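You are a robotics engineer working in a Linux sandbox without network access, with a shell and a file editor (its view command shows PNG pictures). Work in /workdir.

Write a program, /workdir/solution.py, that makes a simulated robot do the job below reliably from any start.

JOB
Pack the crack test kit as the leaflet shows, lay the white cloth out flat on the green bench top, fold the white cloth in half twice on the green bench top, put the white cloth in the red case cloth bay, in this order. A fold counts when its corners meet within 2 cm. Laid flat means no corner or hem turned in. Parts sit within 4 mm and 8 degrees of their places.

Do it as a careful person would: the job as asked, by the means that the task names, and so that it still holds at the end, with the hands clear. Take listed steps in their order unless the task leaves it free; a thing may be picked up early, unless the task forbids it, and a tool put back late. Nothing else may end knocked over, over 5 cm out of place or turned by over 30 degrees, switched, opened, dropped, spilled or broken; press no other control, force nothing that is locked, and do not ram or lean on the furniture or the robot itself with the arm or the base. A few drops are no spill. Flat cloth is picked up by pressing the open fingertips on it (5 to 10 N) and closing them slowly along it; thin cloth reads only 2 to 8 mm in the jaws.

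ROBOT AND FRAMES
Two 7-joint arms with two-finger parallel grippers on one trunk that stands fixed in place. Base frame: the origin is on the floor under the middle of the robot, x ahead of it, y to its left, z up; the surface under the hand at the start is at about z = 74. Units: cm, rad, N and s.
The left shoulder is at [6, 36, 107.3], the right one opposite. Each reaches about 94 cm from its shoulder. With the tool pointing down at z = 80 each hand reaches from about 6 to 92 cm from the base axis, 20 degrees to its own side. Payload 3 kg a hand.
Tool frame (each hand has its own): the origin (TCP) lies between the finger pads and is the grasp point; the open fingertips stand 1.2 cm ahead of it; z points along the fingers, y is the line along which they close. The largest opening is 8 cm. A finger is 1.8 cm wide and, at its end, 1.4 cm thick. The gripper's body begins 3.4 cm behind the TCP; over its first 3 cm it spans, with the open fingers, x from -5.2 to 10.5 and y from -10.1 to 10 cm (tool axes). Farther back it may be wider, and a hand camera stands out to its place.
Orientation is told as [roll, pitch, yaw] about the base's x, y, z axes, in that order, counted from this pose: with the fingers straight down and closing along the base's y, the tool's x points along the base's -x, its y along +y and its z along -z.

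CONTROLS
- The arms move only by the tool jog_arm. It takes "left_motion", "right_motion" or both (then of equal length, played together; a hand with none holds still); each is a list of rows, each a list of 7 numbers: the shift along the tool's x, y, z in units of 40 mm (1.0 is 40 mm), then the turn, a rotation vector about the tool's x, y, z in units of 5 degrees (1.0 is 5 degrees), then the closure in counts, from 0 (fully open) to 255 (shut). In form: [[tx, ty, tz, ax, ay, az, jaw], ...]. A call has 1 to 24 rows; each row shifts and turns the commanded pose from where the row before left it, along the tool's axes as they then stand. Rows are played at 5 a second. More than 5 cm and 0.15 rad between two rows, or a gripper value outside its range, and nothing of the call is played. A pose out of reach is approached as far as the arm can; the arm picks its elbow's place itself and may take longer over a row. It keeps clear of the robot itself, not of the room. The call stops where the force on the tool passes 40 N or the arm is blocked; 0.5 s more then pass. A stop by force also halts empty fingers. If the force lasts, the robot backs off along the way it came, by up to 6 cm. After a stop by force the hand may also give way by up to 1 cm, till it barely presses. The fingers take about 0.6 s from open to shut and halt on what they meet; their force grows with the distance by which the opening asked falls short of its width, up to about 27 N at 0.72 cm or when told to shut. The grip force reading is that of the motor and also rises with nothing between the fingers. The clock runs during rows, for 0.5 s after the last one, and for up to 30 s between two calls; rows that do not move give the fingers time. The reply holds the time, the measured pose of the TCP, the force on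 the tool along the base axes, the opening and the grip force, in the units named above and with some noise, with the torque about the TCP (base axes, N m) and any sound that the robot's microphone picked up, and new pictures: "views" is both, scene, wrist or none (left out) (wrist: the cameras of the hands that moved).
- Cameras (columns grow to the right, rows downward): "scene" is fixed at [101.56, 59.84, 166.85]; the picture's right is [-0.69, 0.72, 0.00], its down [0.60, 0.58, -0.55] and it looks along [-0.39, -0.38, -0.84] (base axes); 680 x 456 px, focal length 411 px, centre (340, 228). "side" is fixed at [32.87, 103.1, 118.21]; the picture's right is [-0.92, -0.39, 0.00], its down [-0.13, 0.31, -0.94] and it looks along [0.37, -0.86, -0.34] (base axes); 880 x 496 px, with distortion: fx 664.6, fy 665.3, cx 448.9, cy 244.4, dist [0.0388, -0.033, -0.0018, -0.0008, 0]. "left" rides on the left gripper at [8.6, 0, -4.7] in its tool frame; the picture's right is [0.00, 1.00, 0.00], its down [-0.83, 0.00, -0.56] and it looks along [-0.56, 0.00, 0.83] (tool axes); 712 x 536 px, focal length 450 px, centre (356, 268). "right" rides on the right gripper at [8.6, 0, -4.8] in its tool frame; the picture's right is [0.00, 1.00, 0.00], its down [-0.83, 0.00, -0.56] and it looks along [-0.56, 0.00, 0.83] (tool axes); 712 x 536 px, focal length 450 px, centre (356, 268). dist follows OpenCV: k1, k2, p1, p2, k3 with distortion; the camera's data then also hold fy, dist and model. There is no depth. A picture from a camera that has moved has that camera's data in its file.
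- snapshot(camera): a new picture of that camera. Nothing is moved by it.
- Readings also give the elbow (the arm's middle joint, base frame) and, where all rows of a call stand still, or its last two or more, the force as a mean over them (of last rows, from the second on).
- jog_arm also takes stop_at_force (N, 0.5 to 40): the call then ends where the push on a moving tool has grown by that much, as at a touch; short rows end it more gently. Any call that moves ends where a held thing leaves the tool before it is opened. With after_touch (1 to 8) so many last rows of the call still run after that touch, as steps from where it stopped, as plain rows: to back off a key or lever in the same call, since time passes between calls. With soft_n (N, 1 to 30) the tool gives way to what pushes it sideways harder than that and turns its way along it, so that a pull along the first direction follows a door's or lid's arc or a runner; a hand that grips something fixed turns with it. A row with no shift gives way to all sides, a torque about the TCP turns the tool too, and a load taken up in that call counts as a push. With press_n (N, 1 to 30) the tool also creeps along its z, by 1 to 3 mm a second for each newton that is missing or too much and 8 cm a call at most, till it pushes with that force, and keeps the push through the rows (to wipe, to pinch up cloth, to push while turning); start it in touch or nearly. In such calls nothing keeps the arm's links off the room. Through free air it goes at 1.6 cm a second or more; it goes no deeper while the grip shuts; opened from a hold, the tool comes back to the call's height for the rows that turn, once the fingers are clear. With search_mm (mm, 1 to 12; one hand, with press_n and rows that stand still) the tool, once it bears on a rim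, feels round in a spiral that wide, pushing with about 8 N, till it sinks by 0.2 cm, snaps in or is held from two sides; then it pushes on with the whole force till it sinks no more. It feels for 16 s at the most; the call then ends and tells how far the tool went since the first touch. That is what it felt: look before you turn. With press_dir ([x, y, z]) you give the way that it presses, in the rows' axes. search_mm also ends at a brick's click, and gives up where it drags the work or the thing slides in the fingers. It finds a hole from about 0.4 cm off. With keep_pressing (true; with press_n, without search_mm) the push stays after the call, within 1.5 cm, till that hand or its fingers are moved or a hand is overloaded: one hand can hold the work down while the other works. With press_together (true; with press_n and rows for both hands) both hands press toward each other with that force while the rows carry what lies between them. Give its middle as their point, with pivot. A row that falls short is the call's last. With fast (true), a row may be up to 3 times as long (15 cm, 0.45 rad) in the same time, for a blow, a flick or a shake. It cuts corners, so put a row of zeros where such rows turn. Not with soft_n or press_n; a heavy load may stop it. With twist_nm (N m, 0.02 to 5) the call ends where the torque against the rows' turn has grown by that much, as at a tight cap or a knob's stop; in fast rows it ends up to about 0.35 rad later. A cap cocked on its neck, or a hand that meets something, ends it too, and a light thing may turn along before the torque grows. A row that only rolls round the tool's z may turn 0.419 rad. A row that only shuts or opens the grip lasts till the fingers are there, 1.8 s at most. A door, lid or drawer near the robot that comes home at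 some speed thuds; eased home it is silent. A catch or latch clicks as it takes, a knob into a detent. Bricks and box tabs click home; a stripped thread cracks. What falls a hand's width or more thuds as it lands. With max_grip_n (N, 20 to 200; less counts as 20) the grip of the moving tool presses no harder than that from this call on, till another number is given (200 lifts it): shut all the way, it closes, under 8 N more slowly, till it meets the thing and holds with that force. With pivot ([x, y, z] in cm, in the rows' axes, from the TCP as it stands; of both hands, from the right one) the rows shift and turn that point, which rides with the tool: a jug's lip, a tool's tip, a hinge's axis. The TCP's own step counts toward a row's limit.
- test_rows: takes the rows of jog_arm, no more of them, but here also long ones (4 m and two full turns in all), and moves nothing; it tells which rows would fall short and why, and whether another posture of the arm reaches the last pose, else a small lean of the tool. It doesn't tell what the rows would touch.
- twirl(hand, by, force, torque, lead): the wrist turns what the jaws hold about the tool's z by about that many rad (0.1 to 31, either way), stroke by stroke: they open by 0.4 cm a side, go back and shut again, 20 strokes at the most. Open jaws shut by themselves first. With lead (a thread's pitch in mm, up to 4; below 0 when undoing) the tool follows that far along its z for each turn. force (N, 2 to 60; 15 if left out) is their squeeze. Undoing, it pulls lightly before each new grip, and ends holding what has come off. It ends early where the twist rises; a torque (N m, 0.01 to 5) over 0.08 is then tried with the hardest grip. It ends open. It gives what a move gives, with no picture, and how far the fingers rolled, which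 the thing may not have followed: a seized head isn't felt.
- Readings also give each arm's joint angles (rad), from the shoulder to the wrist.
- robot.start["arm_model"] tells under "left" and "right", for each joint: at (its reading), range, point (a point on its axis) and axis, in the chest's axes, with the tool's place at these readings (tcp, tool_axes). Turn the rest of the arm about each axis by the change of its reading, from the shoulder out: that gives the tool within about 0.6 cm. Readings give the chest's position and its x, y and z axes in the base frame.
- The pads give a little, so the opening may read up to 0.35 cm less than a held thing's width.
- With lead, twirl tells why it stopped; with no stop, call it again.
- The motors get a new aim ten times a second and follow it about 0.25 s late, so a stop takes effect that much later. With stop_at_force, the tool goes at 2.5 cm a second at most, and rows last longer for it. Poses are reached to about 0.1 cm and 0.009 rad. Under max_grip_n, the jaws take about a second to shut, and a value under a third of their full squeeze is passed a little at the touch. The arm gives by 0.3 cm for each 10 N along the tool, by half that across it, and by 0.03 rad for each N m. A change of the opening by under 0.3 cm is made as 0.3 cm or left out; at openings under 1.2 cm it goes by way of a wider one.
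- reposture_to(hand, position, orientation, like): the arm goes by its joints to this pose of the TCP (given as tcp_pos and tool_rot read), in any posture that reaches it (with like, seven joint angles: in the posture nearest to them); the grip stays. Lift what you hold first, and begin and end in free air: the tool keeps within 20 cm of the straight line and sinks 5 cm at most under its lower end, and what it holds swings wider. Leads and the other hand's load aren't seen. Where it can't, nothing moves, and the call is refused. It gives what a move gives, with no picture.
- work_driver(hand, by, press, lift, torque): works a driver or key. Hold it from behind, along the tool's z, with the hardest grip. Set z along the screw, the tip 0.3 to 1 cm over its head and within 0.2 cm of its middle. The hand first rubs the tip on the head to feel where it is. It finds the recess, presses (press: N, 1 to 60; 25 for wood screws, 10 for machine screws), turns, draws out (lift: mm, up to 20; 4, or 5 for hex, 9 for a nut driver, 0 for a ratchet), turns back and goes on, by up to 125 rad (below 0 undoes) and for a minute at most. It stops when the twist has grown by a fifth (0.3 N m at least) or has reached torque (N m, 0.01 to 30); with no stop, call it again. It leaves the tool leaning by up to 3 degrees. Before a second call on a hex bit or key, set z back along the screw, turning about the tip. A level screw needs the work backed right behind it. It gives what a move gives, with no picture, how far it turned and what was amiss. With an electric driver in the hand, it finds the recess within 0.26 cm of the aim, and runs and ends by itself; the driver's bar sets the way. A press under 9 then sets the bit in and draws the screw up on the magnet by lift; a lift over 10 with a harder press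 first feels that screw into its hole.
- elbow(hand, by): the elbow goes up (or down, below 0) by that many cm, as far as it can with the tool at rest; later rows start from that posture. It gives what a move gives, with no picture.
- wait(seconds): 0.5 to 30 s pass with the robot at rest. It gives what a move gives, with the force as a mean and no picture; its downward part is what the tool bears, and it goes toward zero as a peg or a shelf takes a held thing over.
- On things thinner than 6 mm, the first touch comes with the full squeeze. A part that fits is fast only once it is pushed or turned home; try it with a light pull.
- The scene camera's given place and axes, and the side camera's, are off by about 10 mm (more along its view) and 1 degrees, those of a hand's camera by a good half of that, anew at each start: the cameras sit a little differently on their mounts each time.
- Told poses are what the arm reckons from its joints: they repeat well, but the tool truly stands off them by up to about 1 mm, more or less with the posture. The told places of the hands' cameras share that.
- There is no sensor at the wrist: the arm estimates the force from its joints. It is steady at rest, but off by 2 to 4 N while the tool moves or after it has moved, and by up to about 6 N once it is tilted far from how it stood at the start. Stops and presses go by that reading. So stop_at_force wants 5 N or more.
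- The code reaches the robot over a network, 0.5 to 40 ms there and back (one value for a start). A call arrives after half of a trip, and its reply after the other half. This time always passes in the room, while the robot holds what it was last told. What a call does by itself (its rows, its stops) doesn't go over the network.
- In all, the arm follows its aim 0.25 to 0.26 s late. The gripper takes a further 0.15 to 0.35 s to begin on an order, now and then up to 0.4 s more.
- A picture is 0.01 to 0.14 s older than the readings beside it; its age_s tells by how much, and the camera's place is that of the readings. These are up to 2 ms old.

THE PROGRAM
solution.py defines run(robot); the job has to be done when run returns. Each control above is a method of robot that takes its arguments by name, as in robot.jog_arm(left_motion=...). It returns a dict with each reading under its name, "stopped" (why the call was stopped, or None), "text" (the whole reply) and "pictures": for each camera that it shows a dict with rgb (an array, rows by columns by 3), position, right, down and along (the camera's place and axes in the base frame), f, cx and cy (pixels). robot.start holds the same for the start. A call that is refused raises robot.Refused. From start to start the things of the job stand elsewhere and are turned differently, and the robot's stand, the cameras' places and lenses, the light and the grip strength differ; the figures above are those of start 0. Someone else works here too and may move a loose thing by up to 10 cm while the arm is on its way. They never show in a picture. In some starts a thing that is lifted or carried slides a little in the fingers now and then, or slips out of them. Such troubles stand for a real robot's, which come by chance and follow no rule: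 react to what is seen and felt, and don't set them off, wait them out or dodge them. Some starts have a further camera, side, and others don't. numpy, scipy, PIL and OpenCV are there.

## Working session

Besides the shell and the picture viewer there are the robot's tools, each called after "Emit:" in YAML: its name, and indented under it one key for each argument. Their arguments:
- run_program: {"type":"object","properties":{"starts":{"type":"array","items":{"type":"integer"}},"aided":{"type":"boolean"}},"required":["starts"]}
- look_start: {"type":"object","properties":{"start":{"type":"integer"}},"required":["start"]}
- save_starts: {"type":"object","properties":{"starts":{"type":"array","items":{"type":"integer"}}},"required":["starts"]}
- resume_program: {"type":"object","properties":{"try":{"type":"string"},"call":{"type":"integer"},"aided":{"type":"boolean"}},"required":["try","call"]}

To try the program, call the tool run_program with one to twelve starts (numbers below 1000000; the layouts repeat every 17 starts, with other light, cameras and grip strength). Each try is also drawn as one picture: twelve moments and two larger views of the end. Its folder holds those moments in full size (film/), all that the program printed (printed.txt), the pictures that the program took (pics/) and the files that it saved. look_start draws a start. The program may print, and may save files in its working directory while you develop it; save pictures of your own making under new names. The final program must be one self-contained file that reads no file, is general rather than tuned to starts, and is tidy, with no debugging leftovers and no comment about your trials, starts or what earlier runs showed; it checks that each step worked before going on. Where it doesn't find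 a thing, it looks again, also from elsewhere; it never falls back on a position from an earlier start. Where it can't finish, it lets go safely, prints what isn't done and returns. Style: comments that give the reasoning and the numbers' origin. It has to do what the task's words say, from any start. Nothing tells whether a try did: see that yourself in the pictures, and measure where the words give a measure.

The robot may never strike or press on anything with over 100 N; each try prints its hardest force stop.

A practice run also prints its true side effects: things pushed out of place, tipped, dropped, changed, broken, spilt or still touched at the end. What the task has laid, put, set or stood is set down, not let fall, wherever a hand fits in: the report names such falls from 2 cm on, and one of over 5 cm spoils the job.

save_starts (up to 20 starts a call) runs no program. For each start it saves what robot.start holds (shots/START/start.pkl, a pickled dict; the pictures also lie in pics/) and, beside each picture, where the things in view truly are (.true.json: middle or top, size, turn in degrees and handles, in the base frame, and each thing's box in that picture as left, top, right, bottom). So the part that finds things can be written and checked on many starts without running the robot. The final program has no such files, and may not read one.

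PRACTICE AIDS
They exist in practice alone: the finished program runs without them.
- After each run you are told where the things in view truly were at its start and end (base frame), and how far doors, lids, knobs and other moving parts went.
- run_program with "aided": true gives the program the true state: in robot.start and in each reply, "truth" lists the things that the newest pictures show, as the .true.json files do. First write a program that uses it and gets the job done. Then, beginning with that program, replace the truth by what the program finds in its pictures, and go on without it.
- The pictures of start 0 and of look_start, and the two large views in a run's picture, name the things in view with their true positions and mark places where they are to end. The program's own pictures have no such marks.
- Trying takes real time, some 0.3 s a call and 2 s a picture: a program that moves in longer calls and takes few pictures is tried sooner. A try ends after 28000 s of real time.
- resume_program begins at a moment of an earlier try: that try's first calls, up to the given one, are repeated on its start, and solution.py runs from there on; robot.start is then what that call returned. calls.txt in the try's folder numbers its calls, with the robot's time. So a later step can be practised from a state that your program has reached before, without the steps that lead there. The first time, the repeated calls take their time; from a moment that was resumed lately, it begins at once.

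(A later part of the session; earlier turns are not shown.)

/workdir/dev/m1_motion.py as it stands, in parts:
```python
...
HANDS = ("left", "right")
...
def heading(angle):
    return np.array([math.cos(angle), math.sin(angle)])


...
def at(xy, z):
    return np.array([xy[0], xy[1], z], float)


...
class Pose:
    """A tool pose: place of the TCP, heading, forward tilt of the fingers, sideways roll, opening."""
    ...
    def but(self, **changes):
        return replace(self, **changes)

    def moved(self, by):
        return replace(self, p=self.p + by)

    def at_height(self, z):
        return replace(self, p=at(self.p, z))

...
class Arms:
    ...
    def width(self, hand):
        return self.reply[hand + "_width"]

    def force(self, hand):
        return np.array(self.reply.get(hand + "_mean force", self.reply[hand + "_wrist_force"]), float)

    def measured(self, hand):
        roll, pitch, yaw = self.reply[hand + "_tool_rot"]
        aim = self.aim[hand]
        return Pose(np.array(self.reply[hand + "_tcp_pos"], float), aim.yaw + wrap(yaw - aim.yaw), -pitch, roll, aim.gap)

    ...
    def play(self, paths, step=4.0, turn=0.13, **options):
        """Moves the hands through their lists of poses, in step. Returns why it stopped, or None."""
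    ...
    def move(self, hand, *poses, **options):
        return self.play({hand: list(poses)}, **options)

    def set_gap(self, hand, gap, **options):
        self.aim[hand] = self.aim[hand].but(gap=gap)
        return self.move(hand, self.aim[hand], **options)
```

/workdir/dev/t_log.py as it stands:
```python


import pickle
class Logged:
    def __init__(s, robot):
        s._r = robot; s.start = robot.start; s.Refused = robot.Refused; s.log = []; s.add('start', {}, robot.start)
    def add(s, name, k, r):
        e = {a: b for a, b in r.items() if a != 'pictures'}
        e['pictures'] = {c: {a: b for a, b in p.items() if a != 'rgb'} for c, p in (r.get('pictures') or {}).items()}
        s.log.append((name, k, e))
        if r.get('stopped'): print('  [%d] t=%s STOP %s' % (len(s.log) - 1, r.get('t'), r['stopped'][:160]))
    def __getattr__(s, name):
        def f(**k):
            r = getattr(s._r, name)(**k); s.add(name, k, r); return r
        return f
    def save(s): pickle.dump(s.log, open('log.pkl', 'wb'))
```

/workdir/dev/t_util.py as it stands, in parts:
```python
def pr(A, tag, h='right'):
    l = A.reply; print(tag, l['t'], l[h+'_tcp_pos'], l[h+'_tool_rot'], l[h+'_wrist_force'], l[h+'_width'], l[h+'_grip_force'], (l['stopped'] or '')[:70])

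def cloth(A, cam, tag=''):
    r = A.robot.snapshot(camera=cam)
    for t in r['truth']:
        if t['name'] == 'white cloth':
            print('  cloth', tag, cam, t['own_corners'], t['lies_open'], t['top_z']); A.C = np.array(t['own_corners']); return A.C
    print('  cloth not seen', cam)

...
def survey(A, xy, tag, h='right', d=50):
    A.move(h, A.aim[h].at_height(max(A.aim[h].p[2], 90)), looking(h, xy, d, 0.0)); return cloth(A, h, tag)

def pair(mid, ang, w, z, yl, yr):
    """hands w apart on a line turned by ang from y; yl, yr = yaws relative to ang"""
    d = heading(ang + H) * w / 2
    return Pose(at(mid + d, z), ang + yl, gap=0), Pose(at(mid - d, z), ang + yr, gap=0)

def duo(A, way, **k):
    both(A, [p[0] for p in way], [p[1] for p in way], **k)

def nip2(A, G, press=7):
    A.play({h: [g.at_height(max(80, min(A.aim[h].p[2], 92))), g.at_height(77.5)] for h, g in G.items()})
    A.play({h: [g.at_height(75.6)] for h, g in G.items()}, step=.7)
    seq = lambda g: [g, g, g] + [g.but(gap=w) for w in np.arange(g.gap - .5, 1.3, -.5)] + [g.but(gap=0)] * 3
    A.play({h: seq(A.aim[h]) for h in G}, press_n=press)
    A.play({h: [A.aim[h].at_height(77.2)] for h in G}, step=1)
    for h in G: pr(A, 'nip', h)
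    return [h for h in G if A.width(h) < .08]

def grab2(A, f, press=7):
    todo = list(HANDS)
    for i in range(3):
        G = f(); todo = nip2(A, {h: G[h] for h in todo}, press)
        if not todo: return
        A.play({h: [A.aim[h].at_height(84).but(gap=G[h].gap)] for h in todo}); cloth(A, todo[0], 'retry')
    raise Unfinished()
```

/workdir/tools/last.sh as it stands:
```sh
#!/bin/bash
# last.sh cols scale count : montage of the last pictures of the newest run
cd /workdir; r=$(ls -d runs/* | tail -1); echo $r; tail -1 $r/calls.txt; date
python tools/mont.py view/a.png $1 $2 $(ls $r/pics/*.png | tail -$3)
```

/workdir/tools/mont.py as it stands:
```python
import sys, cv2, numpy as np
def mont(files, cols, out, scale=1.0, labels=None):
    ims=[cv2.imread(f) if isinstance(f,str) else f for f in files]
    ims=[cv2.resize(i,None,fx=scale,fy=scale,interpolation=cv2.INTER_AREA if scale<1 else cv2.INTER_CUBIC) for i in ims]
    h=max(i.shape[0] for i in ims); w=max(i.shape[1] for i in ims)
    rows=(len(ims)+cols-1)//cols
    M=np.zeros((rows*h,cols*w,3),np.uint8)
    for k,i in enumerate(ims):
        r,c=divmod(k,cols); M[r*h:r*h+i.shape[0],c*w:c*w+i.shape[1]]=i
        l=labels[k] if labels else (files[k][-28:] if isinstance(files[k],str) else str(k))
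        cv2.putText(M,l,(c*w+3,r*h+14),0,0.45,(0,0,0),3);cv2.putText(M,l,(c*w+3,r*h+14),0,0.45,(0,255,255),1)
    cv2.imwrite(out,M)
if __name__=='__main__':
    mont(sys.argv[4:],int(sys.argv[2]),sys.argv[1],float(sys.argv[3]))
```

View /workdir/view/a.png

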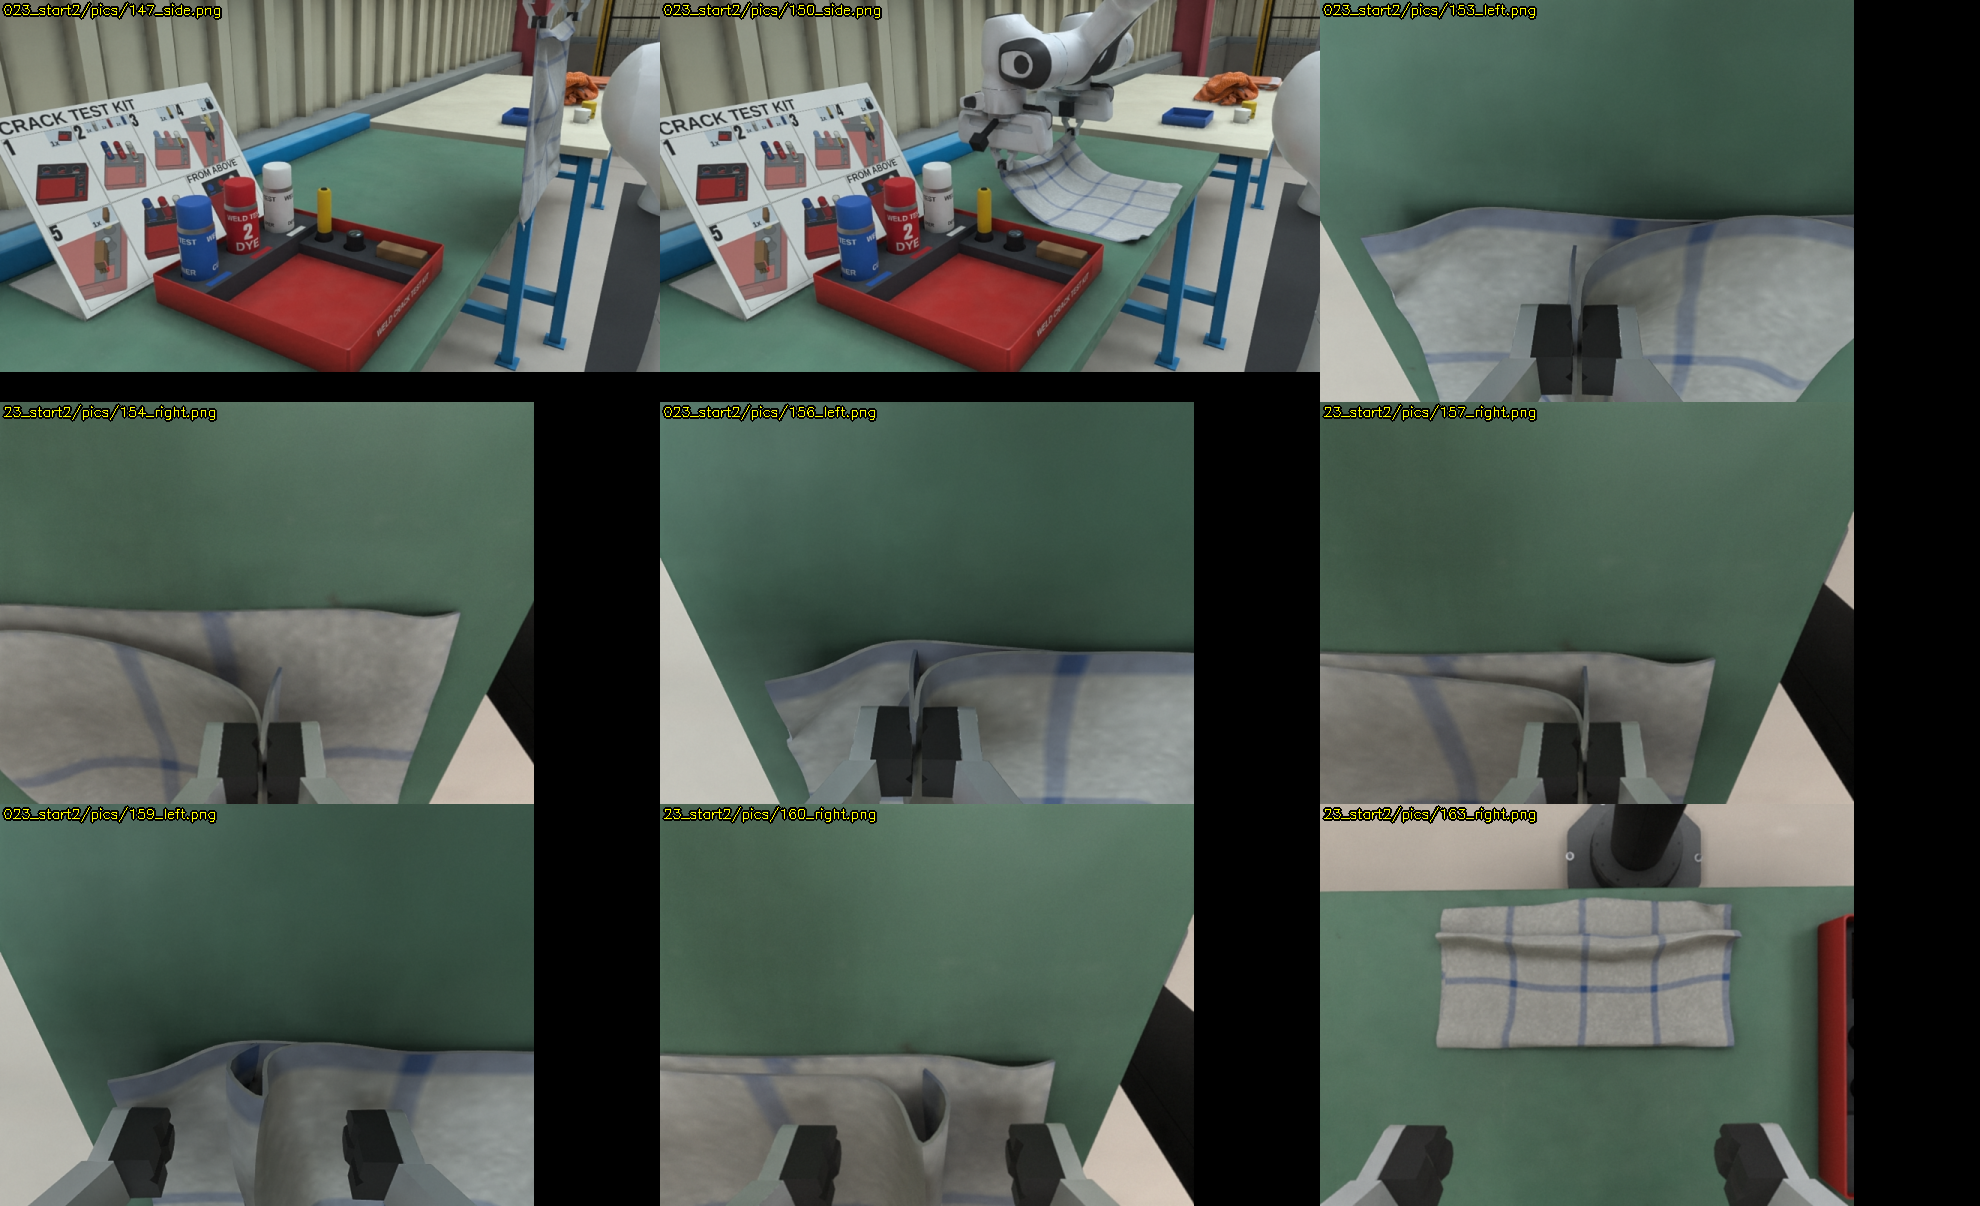

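```bash
cd /workdir
cat dev/e_fold1.py; cat runs/023_start2/calls.txt | tail -26 | head -8
```

```text
def run(robot):
    robot = Logged(robot)
    try: go(Arms(robot))
    finally: robot.save()

def go(A):
    a, b, C, D = cloth(A, 'right')[:, :2]; xn = 35; cy = 30
    def f():
        a, b, C, D = A.C[:, :2]
        return dict(left=Pose(at((a + D) / 2 + [0, -1.6], 77), -H, 0, gap=3), right=Pose(at((b + C) / 2 + [0, 1.6], 77), H, 0, gap=3))
    A.play({h: [g.at_height(100)] for h, g in f().items()}); grab2(A, f)
    l, r = A.aim['left'], A.aim['right']; mid = (l.p + r.p)[:2] / 2; w = np.linalg.norm(l.p - r.p)
    cloth(A, 'left', 'up'); cloth(A, 'right', 'up')
    P = lambda m, ang, z: pair(m, ang, w, z, -H, H)
    ang = .65; u = heading(ang); end = np.array([xn + 28., cy - 38])
    duo(A, [P(mid, 0, 95)], step=2); cloth(A, 'side', 'hang')
    duo(A, [P(end - 27 * u, ang, 95)], step=2); cloth(A, 'side', 'hang')
    duo(A, [P(end - 18 * u, ang, 91.5), P(end, ang, 76.5)], step=1.5); cloth(A, 'side', 'laid')
    both(A, [A.aim['left'].but(gap=3)] * 2, [A.aim['right'].but(gap=3)] * 2)
    l, r = A.aim['left'], A.aim['right']
    both(A, [l.at_height(100), Pose(np.array([42., 22, 105]), -.8)], [r.at_height(100), r.at_height(101)])
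    survey(A, end - 9 * u, 'fold', d=46)
108 195.9 s jog_arm
109 199.9 s jog_arm
110 200.0 s snapshot
111 200.0 s snapshot
112 203.9 s jog_arm
113 206.4 s jog_arm
114 207.5 s jog_arm
115 214.0 s jog_arm
```

```bash
cd /workdir; cat > dev/e_mid.py <<'E'

def run(robot):
    robot = Logged(robot)
    try: go(Arms(robot))
    finally: robot.save()

def layout(A, ang, end, w, hang):
    """hands hold a crease; lay it toward heading ang so that the TCPs end about at end"""
    u = heading(ang); P = lambda m, z: pair(m, ang, w, z, -H, H)
    duo(A, [P(end - 24 * u, 75.2 + hang + 3)], step=2); cloth(A, 'side', 'hang')
    duo(A, [P(end - 19 * u, 75.2 + hang + .3), P(end, 76.4)], step=1.5); cloth(A, 'left', 'laid'); cloth(A, 'right')
    A.play({h: [A.aim[h].but(gap=2)] * 2 for h in HANDS})
    A.play({h: [A.aim[h].moved(at(4 * u, 0)), A.aim[h].moved(at(6 * u, 2))] for h in HANDS}, step=.8); cloth(A, 'left', 'toppled'); cloth(A, 'right')
    l, r = A.aim['left'], A.aim['right']
    A.play({'left': [l.at_height(100), Pose(np.array([42., 22, 105]), -.8)], 'right': [r.at_height(100), r.at_height(101)]})
    survey(A, end - 6 * u, 'fold', d=44)

def go(A):
    a, b, C, D = cloth(A, 'right')[:, :2]; xn = 35; cy = 30
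    def f():
        a, b, C, D = A.C[:, :2]
        return dict(left=Pose(at((a + D) / 2 + [0, -1.6], 77), -H, 0, gap=6), right=Pose(at((b + C) / 2 + [0, 1.6], 77), H, 0, gap=6))
    A.play({h: [g.at_height(100)] for h, g in f().items()}); grab2(A, f)
    l, r = A.aim['left'], A.aim['right']; mid = (l.p + r.p)[:2] / 2; w = np.linalg.norm(l.p - r.p)
    cloth(A, 'left', 'up'); cloth(A, 'right', 'up')
    duo(A, [pair(mid, 0, w, 94, -H, H)], step=2); cloth(A, 'side', 'hang')
    layout(A, .7, np.array([xn + 26., cy - 40]), w, 15.5)
E
cat dev/m1_motion.py dev/m2_room.py dev/t_log.py dev/t_util.py dev/e_mid.py > solution.py
```

```text
(no output)
```

Emit:
resume_program:
  try: "014_start2"
  call: 110
  aided: true

```text
start 2: the program ran to its end; ended at 236 s after 22 calls; force stops 0; side effects: none; picture: runs/024_start2/film.png
truly, at the start (base frame, cm): blue cleaner can middle [62.7, -0.9, 81.5], turned 39.0 degrees; red dye can middle [53.6, 5.8, 81.5], turned -50.0 degrees; white developer can middle [44.2, 0.7, 81.5], turned -156.0 degrees; inspection torch middle [71.4, 9.2, 79.6], turned 99.0 degrees; stand magnifier middle [55.2, -7.4, 76.3], turned -77.0 degrees; brass block brush middle [42.8, -10.8, 76.0], turned -20.0 degrees; white cloth middle [60.1, -25.0, 74.6], its own corners [[48.9, -22.8, 74.2], [40.4, -38.3, 74.1], [73.2, -30.1, 74.1], [80.2, -10.2, 74.1]], 54% lying open; green bench top top [65.5, 0.0, 74.0], turned -90.0 degrees; red case cloth bay top [50.9, 33.8, 74.4], turned -90.0 degrees; red case middle [55.5, 30.0, 76.4], turned -90.0 degrees; test kit leaflet middle [86.1, 32.7, 87.3], turned -89.0 degrees
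truly, at the end (base frame, cm): blue cleaner can middle [67.4, 40.4, 81.9], turned 62.0 degrees; red dye can middle [67.4, 30.9, 81.9], turned -28.0 degrees; white developer can middle [67.4, 21.4, 81.9], turned -134.0 degrees; inspection torch middle [59.6, 18.5, 80.0], turned 122.0 degrees; stand magnifier middle [53.3, 18.7, 76.7], turned -54.0 degrees; brass block brush middle [44.7, 18.7, 76.4], turned -90.0 degrees; white cloth middle [55.0, -14.5, 74.2], its own corners [[37.3, -4.8, 74.8], [61.0, -33.8, 74.5], [58.6, -34.7, 74.1], [36.5, -4.8, 74.3]], 53% lying open; green bench top top [65.5, 0.0, 74.0], turned -90.0 degrees; red case cloth bay top [50.9, 33.9, 74.4], turned -90.0 degrees; red case middle [55.5, 30.0, 76.4], turned -90.0 degrees
  cloth  right [[38.9, 3.2, 74.1], [39.4, -33.7, 74.1], [75.8, -32.8, 75.1], [75.6, 3.6, 74.1]] 0.98 75.1
nip 213.6 [57.26, 1.78, 76.93] [-0.002, 0.0, -1.567] [-0.8, 0.2, 0.2] 0.3 3.5 
nip 213.6 [57.59, -31.6, 76.65] [0.0, 0.004, 1.569] [-1.3, -0.4, 0.3] 0.27 20.3 
  cloth up left [[43.1, 4.5, 74.1], [42.0, -32.8, 74.1], [74.8, -31.8, 74.8], [72.3, 5.0, 74.1]] 0.85 77.8
  cloth up right [[43.1, 4.5, 74.1], [42.0, -32.8, 74.1], [74.8, -31.8, 74.8], [72.3, 5.0, 74.1]] 0.85 77.8
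L 216.0 [57.41, 1.89, 93.96] [0.002, -0.001, -1.569] [0.3, -0.4, 0.1] 0.3 3.8 
R 216.0 [57.46, -31.57, 94.03] [0.002, 0.004, 1.569] [-0.4, 1.1, -0.9] 0.27 19.5 
  cloth hang side [[56.9, 4.1, 77.4], [55.3, -32.7, 77.1], [55.5, -32.0, 74.5], [56.9, 4.6, 77.1]] 0.09 94.8
L 219.5 [31.89, -12.62, 93.61] [0.002, -0.003, -0.867] [0.2, -0.2, 0.5] 0.3 3.6 
R 219.5 [53.37, -38.13, 93.74] [0.007, -0.002, 2.267] [-1.7, 0.1, 1.3] 0.27 19.7 
  cloth hang side [[29.9, -11.7, 76.8], [53.2, -40.4, 76.9], [54.7, -37.9, 74.1], [29.5, -11.3, 76.7]] 0.11 94.4
L 224.1 [50.33, 2.84, 76.43] [-0.002, -0.002, -0.871] [-0.5, -0.8, 0.9] 0.34 4.2 
R 224.1 [71.82, -22.76, 76.48] [0.005, -0.002, 2.267] [-1.2, 0.1, 1.0] 0.27 19.5 
  cloth laid left [[37.4, -4.6, 74.9], [61.0, -33.9, 74.5], [58.6, -34.8, 74.1], [36.5, -4.5, 74.5]] 0.5 77.3
  cloth  right [[37.4, -4.6, 74.9], [61.0, -33.9, 74.5], [58.6, -34.8, 74.1], [36.5, -4.5, 74.5]] 0.5 77.3
  cloth toppled left [[37.3, -4.8, 74.8], [61.0, -33.8, 74.5], [58.6, -34.7, 74.1], [36.5, -4.8, 74.3]] 0.53 75.6
  cloth  right [[37.3, -4.8, 74.8], [61.0, -33.8, 74.5], [58.6, -34.7, 74.1], [36.5, -4.8, 74.3]] 0.53 75.6
  cloth fold right [[37.3, -4.8, 74.8], [61.0, -33.8, 74.5], [58.6, -34.7, 74.1], [36.5, -4.8, 74.3]] 0.53 75.6
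```

```bash
cd /workdir; bash tools/last.sh 3 0.7 9
```

```text
runs/024_start2
132 236.2 s snapshot
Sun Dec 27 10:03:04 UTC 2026
```

View /workdir/view/a.png

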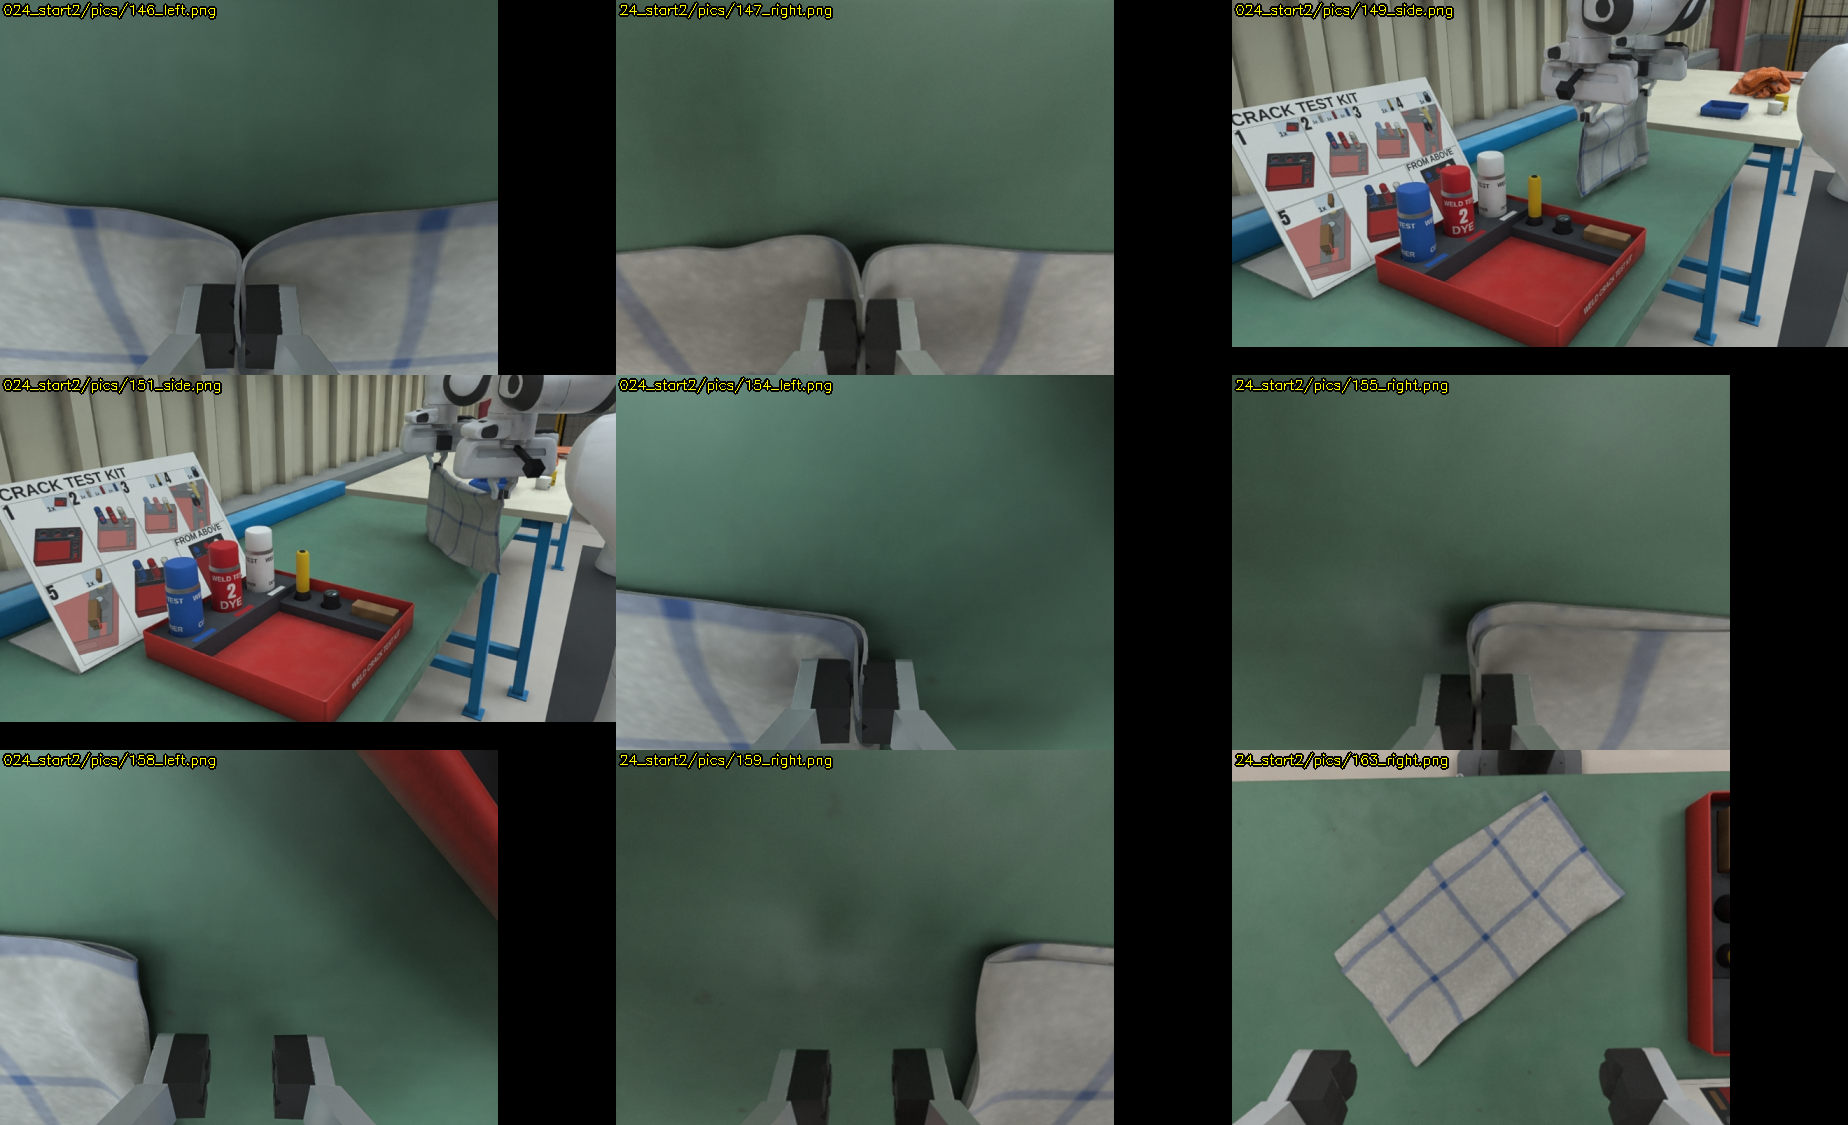

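```bash
cd /workdir
cat > dev/t1.py <<'E'

def run(robot):
    robot = Logged(robot)
    try: go(Arms(robot))
    finally: robot.save()

def corners(A, cam='right'):
    for t in A.robot.snapshot(camera=cam)['truth']:
        if t['name'] == 'white cloth': A.C = np.array(t['own_corners']); A.top = t['top_z']
    return A.C

def go(A):
    corners(A)
    for s, press, gap in [(.5, 12, 6), (.27, 7, 6), (.73, 20, 6), (.39, 12, 8), (.61, 7, 8), (.5, 7, 6)]:
        a, b, C, D = A.C[:, :2]
        G = dict(left=Pose(at(a + (D - a) * s + [0, -1.6], 77), -H, 0, gap=gap), right=Pose(at(b + (C - b) * s + [0, 1.6], 77), H, 0, gap=gap))
        if A.aim['left'].p[2] > 90: A.play({h: [g.at_height(100)] for h, g in G.items()})
        A.play({h: [g.at_height(79), g.at_height(77.5)] for h, g in G.items()}); A.play({h: [g.at_height(75.6)] for h, g in G.items()}, step=.7)
        A.play({h: [A.aim[h]] * 5 for h in G}, press_n=press); C0 = corners(A).copy()
        print('s', s, 'press', press, 'gap', gap, 'F', [round(A.force(h)[2], 1) for h in G], 'roll', [A.reply[h + '_tool_rot'][:2] for h in G])
        g0 = gap
        for d in (.5, 1.5, 3):
            A.play({h: [A.aim[h].but(gap=w) for w in np.arange(g0 - .5, gap - d - .01, -.5)] for h in G}, press_n=press); g0 = gap - d
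            e = corners(A) - C0; print('  ', d, 'L %.1f %.1f  R %.1f %.1f' % (e[0, 0], -e[3, 0], e[1, 0], -e[2, 0]), A.top, [round(A.force(h)[2], 1) for h in G])
        corners(A, 'left')
        A.play({h: [A.aim[h].but(gap=min(8, gap + 1))] * 2 for h in G}, press_n=press)
        A.play({h: [A.aim[h].at_height(79)] for h in G}); e = corners(A) - C0; print('   back L %.1f %.1f  R %.1f %.1f' % (e[0, 0], -e[3, 0], e[1, 0], -e[2, 0]), A.top)
E
cat dev/m1_motion.py dev/m2_room.py dev/t_log.py dev/t_util.py dev/t1.py > solution.py
```

```text
(no output)
```

Emit:
resume_program:
  try: "014_start2"
  call: 110
  aided: true

```text
start 2: the program ran to its end; ended at 271 s after 86 calls; force stops 0; side effects: none; picture: runs/025_start2/film.png
truly, at the start (base frame, cm): blue cleaner can middle [62.7, -0.9, 81.5], turned 39.0 degrees; red dye can middle [53.6, 5.8, 81.5], turned -50.0 degrees; white developer can middle [44.2, 0.7, 81.5], turned -156.0 degrees; inspection torch middle [71.4, 9.2, 79.6], turned 99.0 degrees; stand magnifier middle [55.2, -7.4, 76.3], turned -77.0 degrees; brass block brush middle [42.8, -10.8, 76.0], turned -20.0 degrees; white cloth middle [60.1, -25.0, 74.6], its own corners [[48.9, -22.8, 74.2], [40.4, -38.3, 74.1], [73.2, -30.1, 74.1], [80.2, -10.2, 74.1]], 54% lying open; green bench top top [65.5, 0.0, 74.0], turned -90.0 degrees; red case cloth bay top [50.9, 33.8, 74.4], turned -90.0 degrees; red case middle [55.5, 30.0, 76.4], turned -90.0 degrees; test kit leaflet middle [86.1, 32.7, 87.3], turned -89.0 degrees
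truly, at the end (base frame, cm): blue cleaner can middle [67.4, 40.4, 81.9], turned 62.0 degrees; red dye can middle [67.4, 30.9, 81.9], turned -28.0 degrees; white developer can middle [67.4, 21.4, 81.9], turned -134.0 degrees; inspection torch middle [59.6, 18.5, 80.0], turned 122.0 degrees; stand magnifier middle [53.3, 18.7, 76.7], turned -54.0 degrees; brass block brush middle [44.7, 18.7, 76.4], turned -90.0 degrees; white cloth middle [57.6, -15.2, 74.2], its own corners [[39.3, 3.0, 74.1], [40.6, -34.1, 74.1], [74.2, -33.2, 75.0], [73.5, 3.8, 74.1]], 94% lying open; green bench top top [65.5, 0.0, 74.0], turned -90.0 degrees; red case cloth bay top [50.9, 33.9, 74.4], turned -90.0 degrees; red case middle [55.5, 30.0, 76.4], turned -90.0 degrees; test kit leaflet middle [86.1, 32.7, 87.3], turned -89.0 degrees
s 0.5 press 12 gap 6 F [np.float64(8.5), np.float64(8.6)] roll [[0.0, -0.007], [0.0, 0.004]]
   0.5 L 0.3 0.2  R 0.4 -0.1 75.1 [np.float64(11.1), np.float64(12.9)]
   1.5 L 0.8 0.7  R 0.8 0.1 75.5 [np.float64(11.9), np.float64(12.1)]
   3 L 1.7 1.5  R 1.6 0.8 75.7 [np.float64(11.2), np.float64(12.2)]
   back L 0.1 -0.1  R 0.0 -0.6 74.9
s 0.27 press 7 gap 6 F [np.float64(4.7), np.float64(5.2)] roll [[0.002, -0.005], [0.0, 0.004]]
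   0.5 L 0.4 0.2  R 0.4 0.1 75.0 [np.float64(6.3), np.float64(5.1)]
   1.5 L 1.0 0.7  R 0.9 0.6 75.5 [np.float64(6.8), np.float64(6.7)]
   3 L 1.7 1.4  R 1.7 1.3 76.0 [np.float64(7.2), np.float64(6.2)]
   back L -0.2 1.4  R 0.3 1.3 75.4
s 0.73 press 20 gap 6 F [np.float64(16.5), np.float64(16.8)] roll [[0.0, -0.007], [-0.002, 0.0]]
   0.5 L 0.0 0.2  R 0.0 0.1 75.3 [np.float64(19.6), np.float64(18.7)]
   1.5 L 0.0 0.7  R 0.0 0.7 75.6 [np.float64(19.4), np.float64(19.8)]
   3 L 0.2 1.4  R 0.1 1.4 75.8 [np.float64(19.9), np.float64(20.6)]
   back L 0.2 -0.0  R 0.1 -0.3 75.5
s 0.39 press 12 gap 8 F [np.float64(10.0), np.float64(8.8)] roll [[0.0, -0.003], [0.0, 0.002]]
   0.5 L 0.3 -0.0  R 0.3 -0.0 75.6 [np.float64(11.8), np.float64(10.0)]
   1.5 L 0.9 -0.0  R 0.7 0.5 75.6 [np.float64(11.6), np.float64(11.5)]
   3 L 1.7 0.6  R 1.6 1.2 76.2 [np.float64(11.5), np.float64(13.4)]
   back L 0.2 0.6  R 0.0 1.2 75.4
s 0.61 press 7 gap 8 F [np.float64(4.8), np.float64(5.7)] roll [[0.0, -0.002], [0.0, 0.002]]
   0.5 L 0.0 0.1  R 0.0 -0.0 75.5 [np.float64(7.7), np.float64(7.8)]
   1.5 L 0.0 0.7  R 0.1 0.4 75.7 [np.float64(7.0), np.float64(7.0)]
   3 L 0.8 1.4  R 0.9 1.2 75.8 [np.float64(7.3), np.float64(7.2)]
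   back L -0.1 -0.2  R 0.6 -0.2 75.3
s 0.5 press 7 gap 6 F [np.float64(4.8), np.float64(5.6)] roll [[0.002, 0.0], [0.002, 0.005]]
   0.5 L 0.0 0.1  R -0.1 -0.0 75.4 [np.float64(7.3), np.float64(6.6)]
   1.5 L 0.5 0.6  R -0.2 0.3 75.6 [np.float64(7.1), np.float64(7.2)]
   3 L 1.3 1.3  R 0.5 1.0 75.7 [np.float64(7.1), np.float64(6.5)]
   back L 0.3 1.3  R 0.1 1.0 75.5
```

```bash
cd /workdir; bash tools/last.sh 6 0.45 36
```

```text
runs/025_start2
196 270.9 s snapshot
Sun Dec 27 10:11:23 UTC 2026
```

View /workdir/view/a.png

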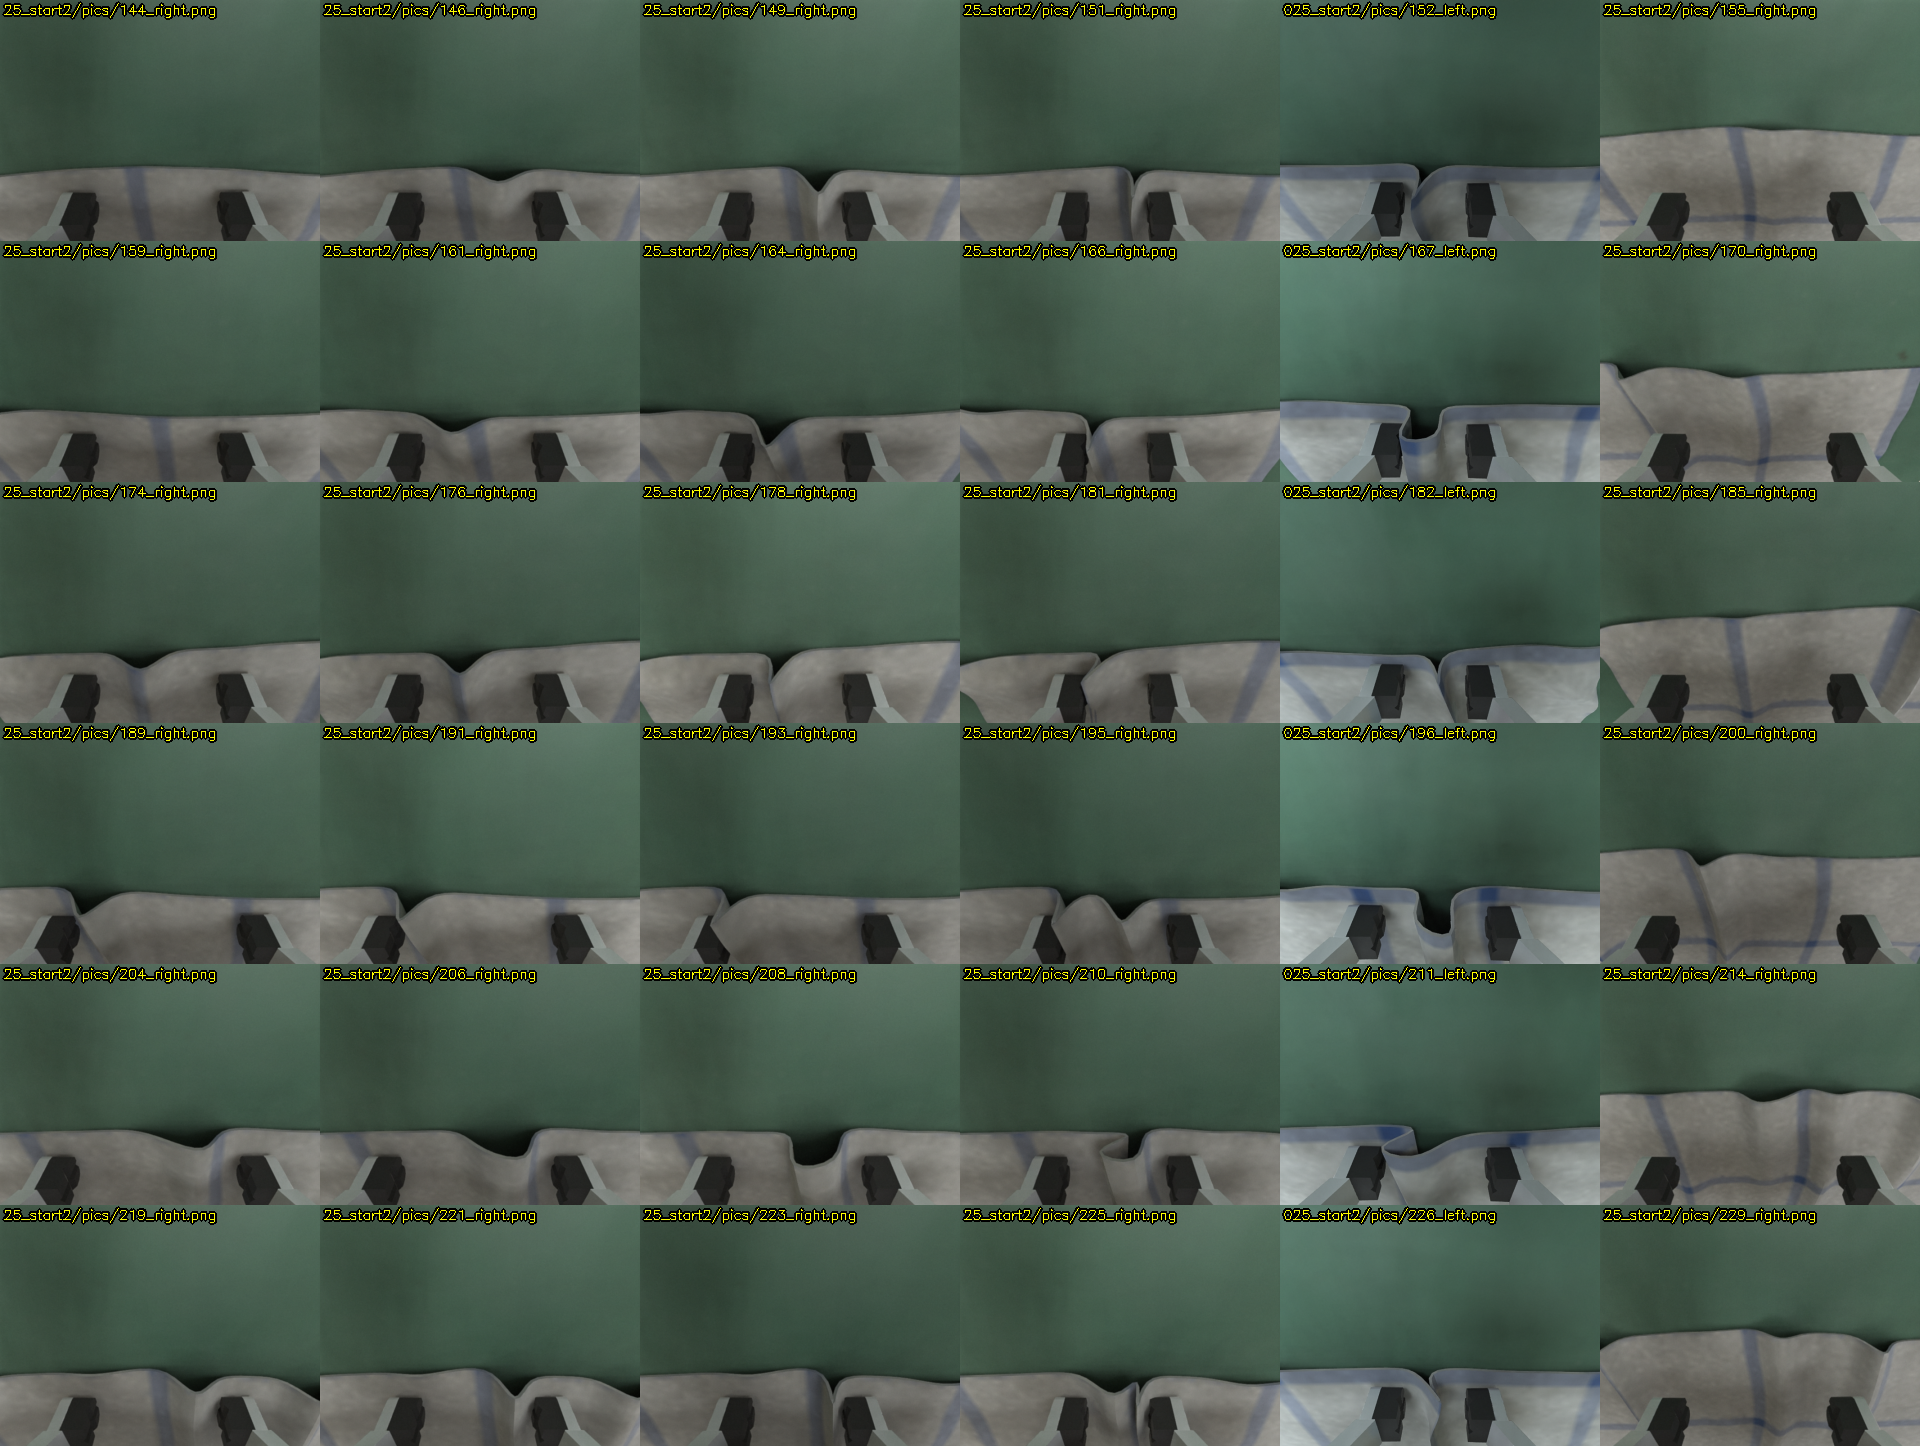

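```bash
cd /workdir
python - <<'E'
s=open('dev/t_util.py').read()
a=s.index('def nip2'); b=s.index('def grab2')
s=s[:a]+'''def nip2(A, G, press=7):
    A.play({h: [g.at_height(max(80, min(A.aim[h].p[2], 92))), g.at_height(77.8)] for h, g in G.items()})
    A.play({h: [g.at_height(76.0)] for h, g in G.items()}, step=.7)
    A.play({h: [A.aim[h]] * 10 for h in G}, press_n=press); print('  pressed', [(A.measured(h).p[2], A.force(h)[2].item()) for h in G])
    seq = lambda g: [g.but(gap=w) for w in np.arange(g.gap - .5, 1.3, -.5)] + [g.but(gap=0)] * 3
    A.play({h: seq(A.aim[h]) for h in G}, press_n=press)
    A.play({h: [A.aim[h].at_height(77.2)] for h in G}, step=1)
    for h in G: pr(A, 'nip', h)
    return [h for h in G if A.width(h) < .08]

'''+s[b:]
open('dev/t_util.py','w').write(s)
s=open('dev/e_mid.py').read()
s=s.replace('[0, -1.6], 77), -H, 0, gap=6','[.3, -1.6], 77), -H, 0, gap=4.2').replace('[0, 1.6], 77), H, 0, gap=6','[.67, 1.6], 77), H, 0, gap=4.2').replace('grab2(A, f)','grab2(A, f, 11)').replace('w, 15.5)','w, 16.4)').replace("pair(mid, 0, w, 94,","pair(mid, 0, w, 95,")
s+='''
    a, b, C, D = A.C[:, :2]; u = heading(.7); h = 'left'
    mid = A.C[:, :2].mean(0) + 9 * u; ang = math.atan2(*((b + C) - (a + D))[::-1]); v = heading(ang); print('ang', ang)
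    g = Pose(at(mid, 77), ang + H, gap=5)
    A.play({'right': [Pose(np.array([36., -52, 108]))], 'left': [g.at_height(100)]}); nip2(A, {h: g}, 11); cloth(A, h, 'up')
    g = A.aim[h]; A.move(h, g.at_height(95), step=2); cloth(A, 'side', 'hang'); cloth(A, 'scene')
    end = np.array([xn + 22., cy - 50]); v = heading(-H); g = g.but(yaw=0)
    A.move(h, g.but(p=at(end - 24 * v, 95)), step=2); A.move(h, g.but(p=at(end - 19 * v, 91.6)), g.but(p=at(end, 76.6)), step=1.5); cloth(A, h, 'laid')
    A.set_gap(h, 2.2); A.move(h, A.aim[h].moved(at(4 * v, 0)), A.aim[h].moved(at(6 * v, 2)), step=.8); cloth(A, h, 'toppled')
    survey(A, end - 6 * v, 'fold2', h, d=34)
'''
open('dev/t1.py','w').write(s)
E
cat dev/m1_motion.py dev/m2_room.py dev/t_log.py dev/t_util.py dev/t1.py > solution.py
```

```text
(no output)
```

Emit:
resume_program:
  try: "014_start2"
  call: 110
  aided: true

```text
start 2: the program ran to its end; ended at 272 s after 41 calls; force stops 0; side effects: none; picture: runs/026_start2/film.png
truly, at the start (base frame, cm): blue cleaner can middle [62.7, -0.9, 81.5], turned 39.0 degrees; red dye can middle [53.6, 5.8, 81.5], turned -50.0 degrees; white developer can middle [44.2, 0.7, 81.5], turned -156.0 degrees; inspection torch middle [71.4, 9.2, 79.6], turned 99.0 degrees; stand magnifier middle [55.2, -7.4, 76.3], turned -77.0 degrees; brass block brush middle [42.8, -10.8, 76.0], turned -20.0 degrees; white cloth middle [60.1, -25.0, 74.6], its own corners [[48.9, -22.8, 74.2], [40.4, -38.3, 74.1], [73.2, -30.1, 74.1], [80.2, -10.2, 74.1]], 54% lying open; green bench top top [65.5, 0.0, 74.0], turned -90.0 degrees; red case cloth bay top [50.9, 33.8, 74.4], turned -90.0 degrees; red case middle [55.5, 30.0, 76.4], turned -90.0 degrees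; test kit leaflet middle [86.1, 32.7, 87.3], turned -89.0 degrees
truly, at the end (base frame, cm): blue cleaner can middle [67.4, 40.4, 81.9], turned 62.0 degrees; red dye can middle [67.4, 30.9, 81.9], turned -28.0 degrees; white developer can middle [67.4, 21.4, 81.9], turned -134.0 degrees; inspection torch middle [59.6, 18.5, 80.0], turned 122.0 degrees; stand magnifier middle [53.3, 18.7, 76.7], turned -54.0 degrees; brass block brush middle [44.7, 18.7, 76.4], turned -90.0 degrees; white cloth middle [56.8, -11.3, 75.6], its own corners [[48.4, -6.0, 75.9], [52.6, -11.7, 74.1], [62.6, -17.5, 74.1], [57.1, 3.9, 75.4]], 25% lying open; green bench top top [65.5, 0.0, 74.0], turned -90.0 degrees; red case cloth bay top [50.9, 33.9, 74.4], turned -90.0 degrees
np.float64(75.34), 8.52), (np.float64(75.41), 9.37)]
nip 217.7 [57.56, 1.71, 76.67] [0.004, -0.005, -1.567] [-0.8, -0.6, 1.0] 0.21 7.9 
nip 217.7 [58.06, -31.77, 76.69] [0.007, 0.002, 1.573] [-0.3, 0.3, 0.6] 0.25 18.6 
  cloth up left [[41.2, 4.0, 74.1], [41.3, -33.4, 74.1], [74.5, -33.3, 74.8], [74.1, 4.0, 74.1]] 0.91 76.8
  cloth up right [[41.2, 4.0, 74.1], [41.3, -33.4, 74.1], [74.5, -33.3, 74.8], [74.1, 4.0, 74.1]] 0.91 76.8
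L 220.5 [57.77, 1.75, 94.92] [0.0, 0.0, -1.569] [0.2, -0.9, 1.6] 0.21 7.7 
R 220.5 [57.94, -31.76, 95.02] [0.007, 0.002, 1.573] [-0.4, -1.9, 1.9] 0.25 19.0 
  cloth hang side [[57.2, 4.5, 77.4], [57.4, -32.7, 76.3], [57.8, -33.9, 76.9], [57.1, 3.1, 76.6]] 0.07 95.1
L 224.2 [31.81, -12.62, 94.47] [0.002, -0.004, -0.878] [-0.3, -0.4, -0.2] 0.21 7.9 
R 224.2 [53.53, -38.23, 94.64] [0.005, 0.001, 2.269] [-0.7, -0.1, 0.5] 0.25 19.0 
  cloth hang side [[30.3, -10.6, 77.0], [53.3, -39.7, 75.9], [54.4, -40.3, 76.6], [30.8, -11.7, 76.3]] 0.1 94.7
L 229.7 [50.14, 2.88, 76.36] [0.0, -0.003, -0.869] [1.7, -0.9, 1.5] 0.21 8.4 
R 229.7 [71.86, -22.86, 76.36] [0.005, 0.001, 2.269] [-1.4, -0.6, 2.7] 0.25 18.8 
  cloth laid left [[36.8, -4.4, 74.1], [59.2, -34.3, 74.2], [60.7, -34.7, 74.1], [37.0, -5.1, 74.1]] 0.5 76.4
  cloth  right [[36.8, -4.4, 74.1], [59.2, -34.3, 74.2], [60.7, -34.7, 74.1], [37.0, -5.1, 74.1]] 0.5 76.4
  cloth toppled left [[38.5, -1.2, 74.1], [58.1, -32.9, 74.2], [59.5, -33.4, 74.1], [38.7, -1.8, 74.1]] 0.52 75.6
  cloth  right [[38.5, -1.2, 74.1], [58.1, -32.9, 74.2], [59.5, -33.4, 74.1], [38.7, -1.8, 74.1]] 0.52 75.6
  cloth fold right [[38.5, -1.2, 74.1], [58.1, -32.9, 74.2], [59.5, -33.4, 74.1], [38.7, -1.8, 74.1]] 0.52 75.6
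ang -1.0027393600771621
  pressed [(np.float64(75.39), 9.38)]
nip 256.9 [55.56, -11.46, 76.61] [-0.005, -0.003, 0.571] [-0.5, 0.1, 0.8] 1.22 18.3 
  cloth up left [[39.5, -2.4, 74.1], [57.1, -31.3, 74.2], [58.6, -31.9, 74.1], [39.6, -3.1, 74.1]] 0.47 77.6
  cloth hang side [[50.7, -10.9, 76.5], [49.7, -16.6, 76.1], [61.2, -24.3, 74.1], [48.1, -2.4, 74.6]] 0.21 95.4
  cloth  scene [[50.6, -11.0, 76.5], [49.7, -16.7, 76.1], [61.2, -24.3, 74.1], [48.2, -2.4, 74.6]] 0.21 95.4
  cloth laid left [[48.6, -4.1, 75.6], [52.4, -10.6, 74.1], [62.4, -16.7, 74.1], [57.0, 5.0, 75.1]] 0.23 80.2
  cloth toppled left [[48.4, -6.0, 75.9], [52.6, -11.7, 74.1], [62.6, -17.5, 74.1], [57.1, 3.9, 75.4]] 0.25 80.0
  cloth fold2 left [[48.4, -6.0, 75.9], [52.6, -11.7, 74.1], [62.6, -17.5, 74.1], [57.1, 3.9, 75.4]] 0.25 80.0
```

```bash
cd /workdir; bash tools/last.sh 3 0.7 9
```

```text
runs/026_start2
151 272.1 s snapshot
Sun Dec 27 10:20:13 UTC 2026
```

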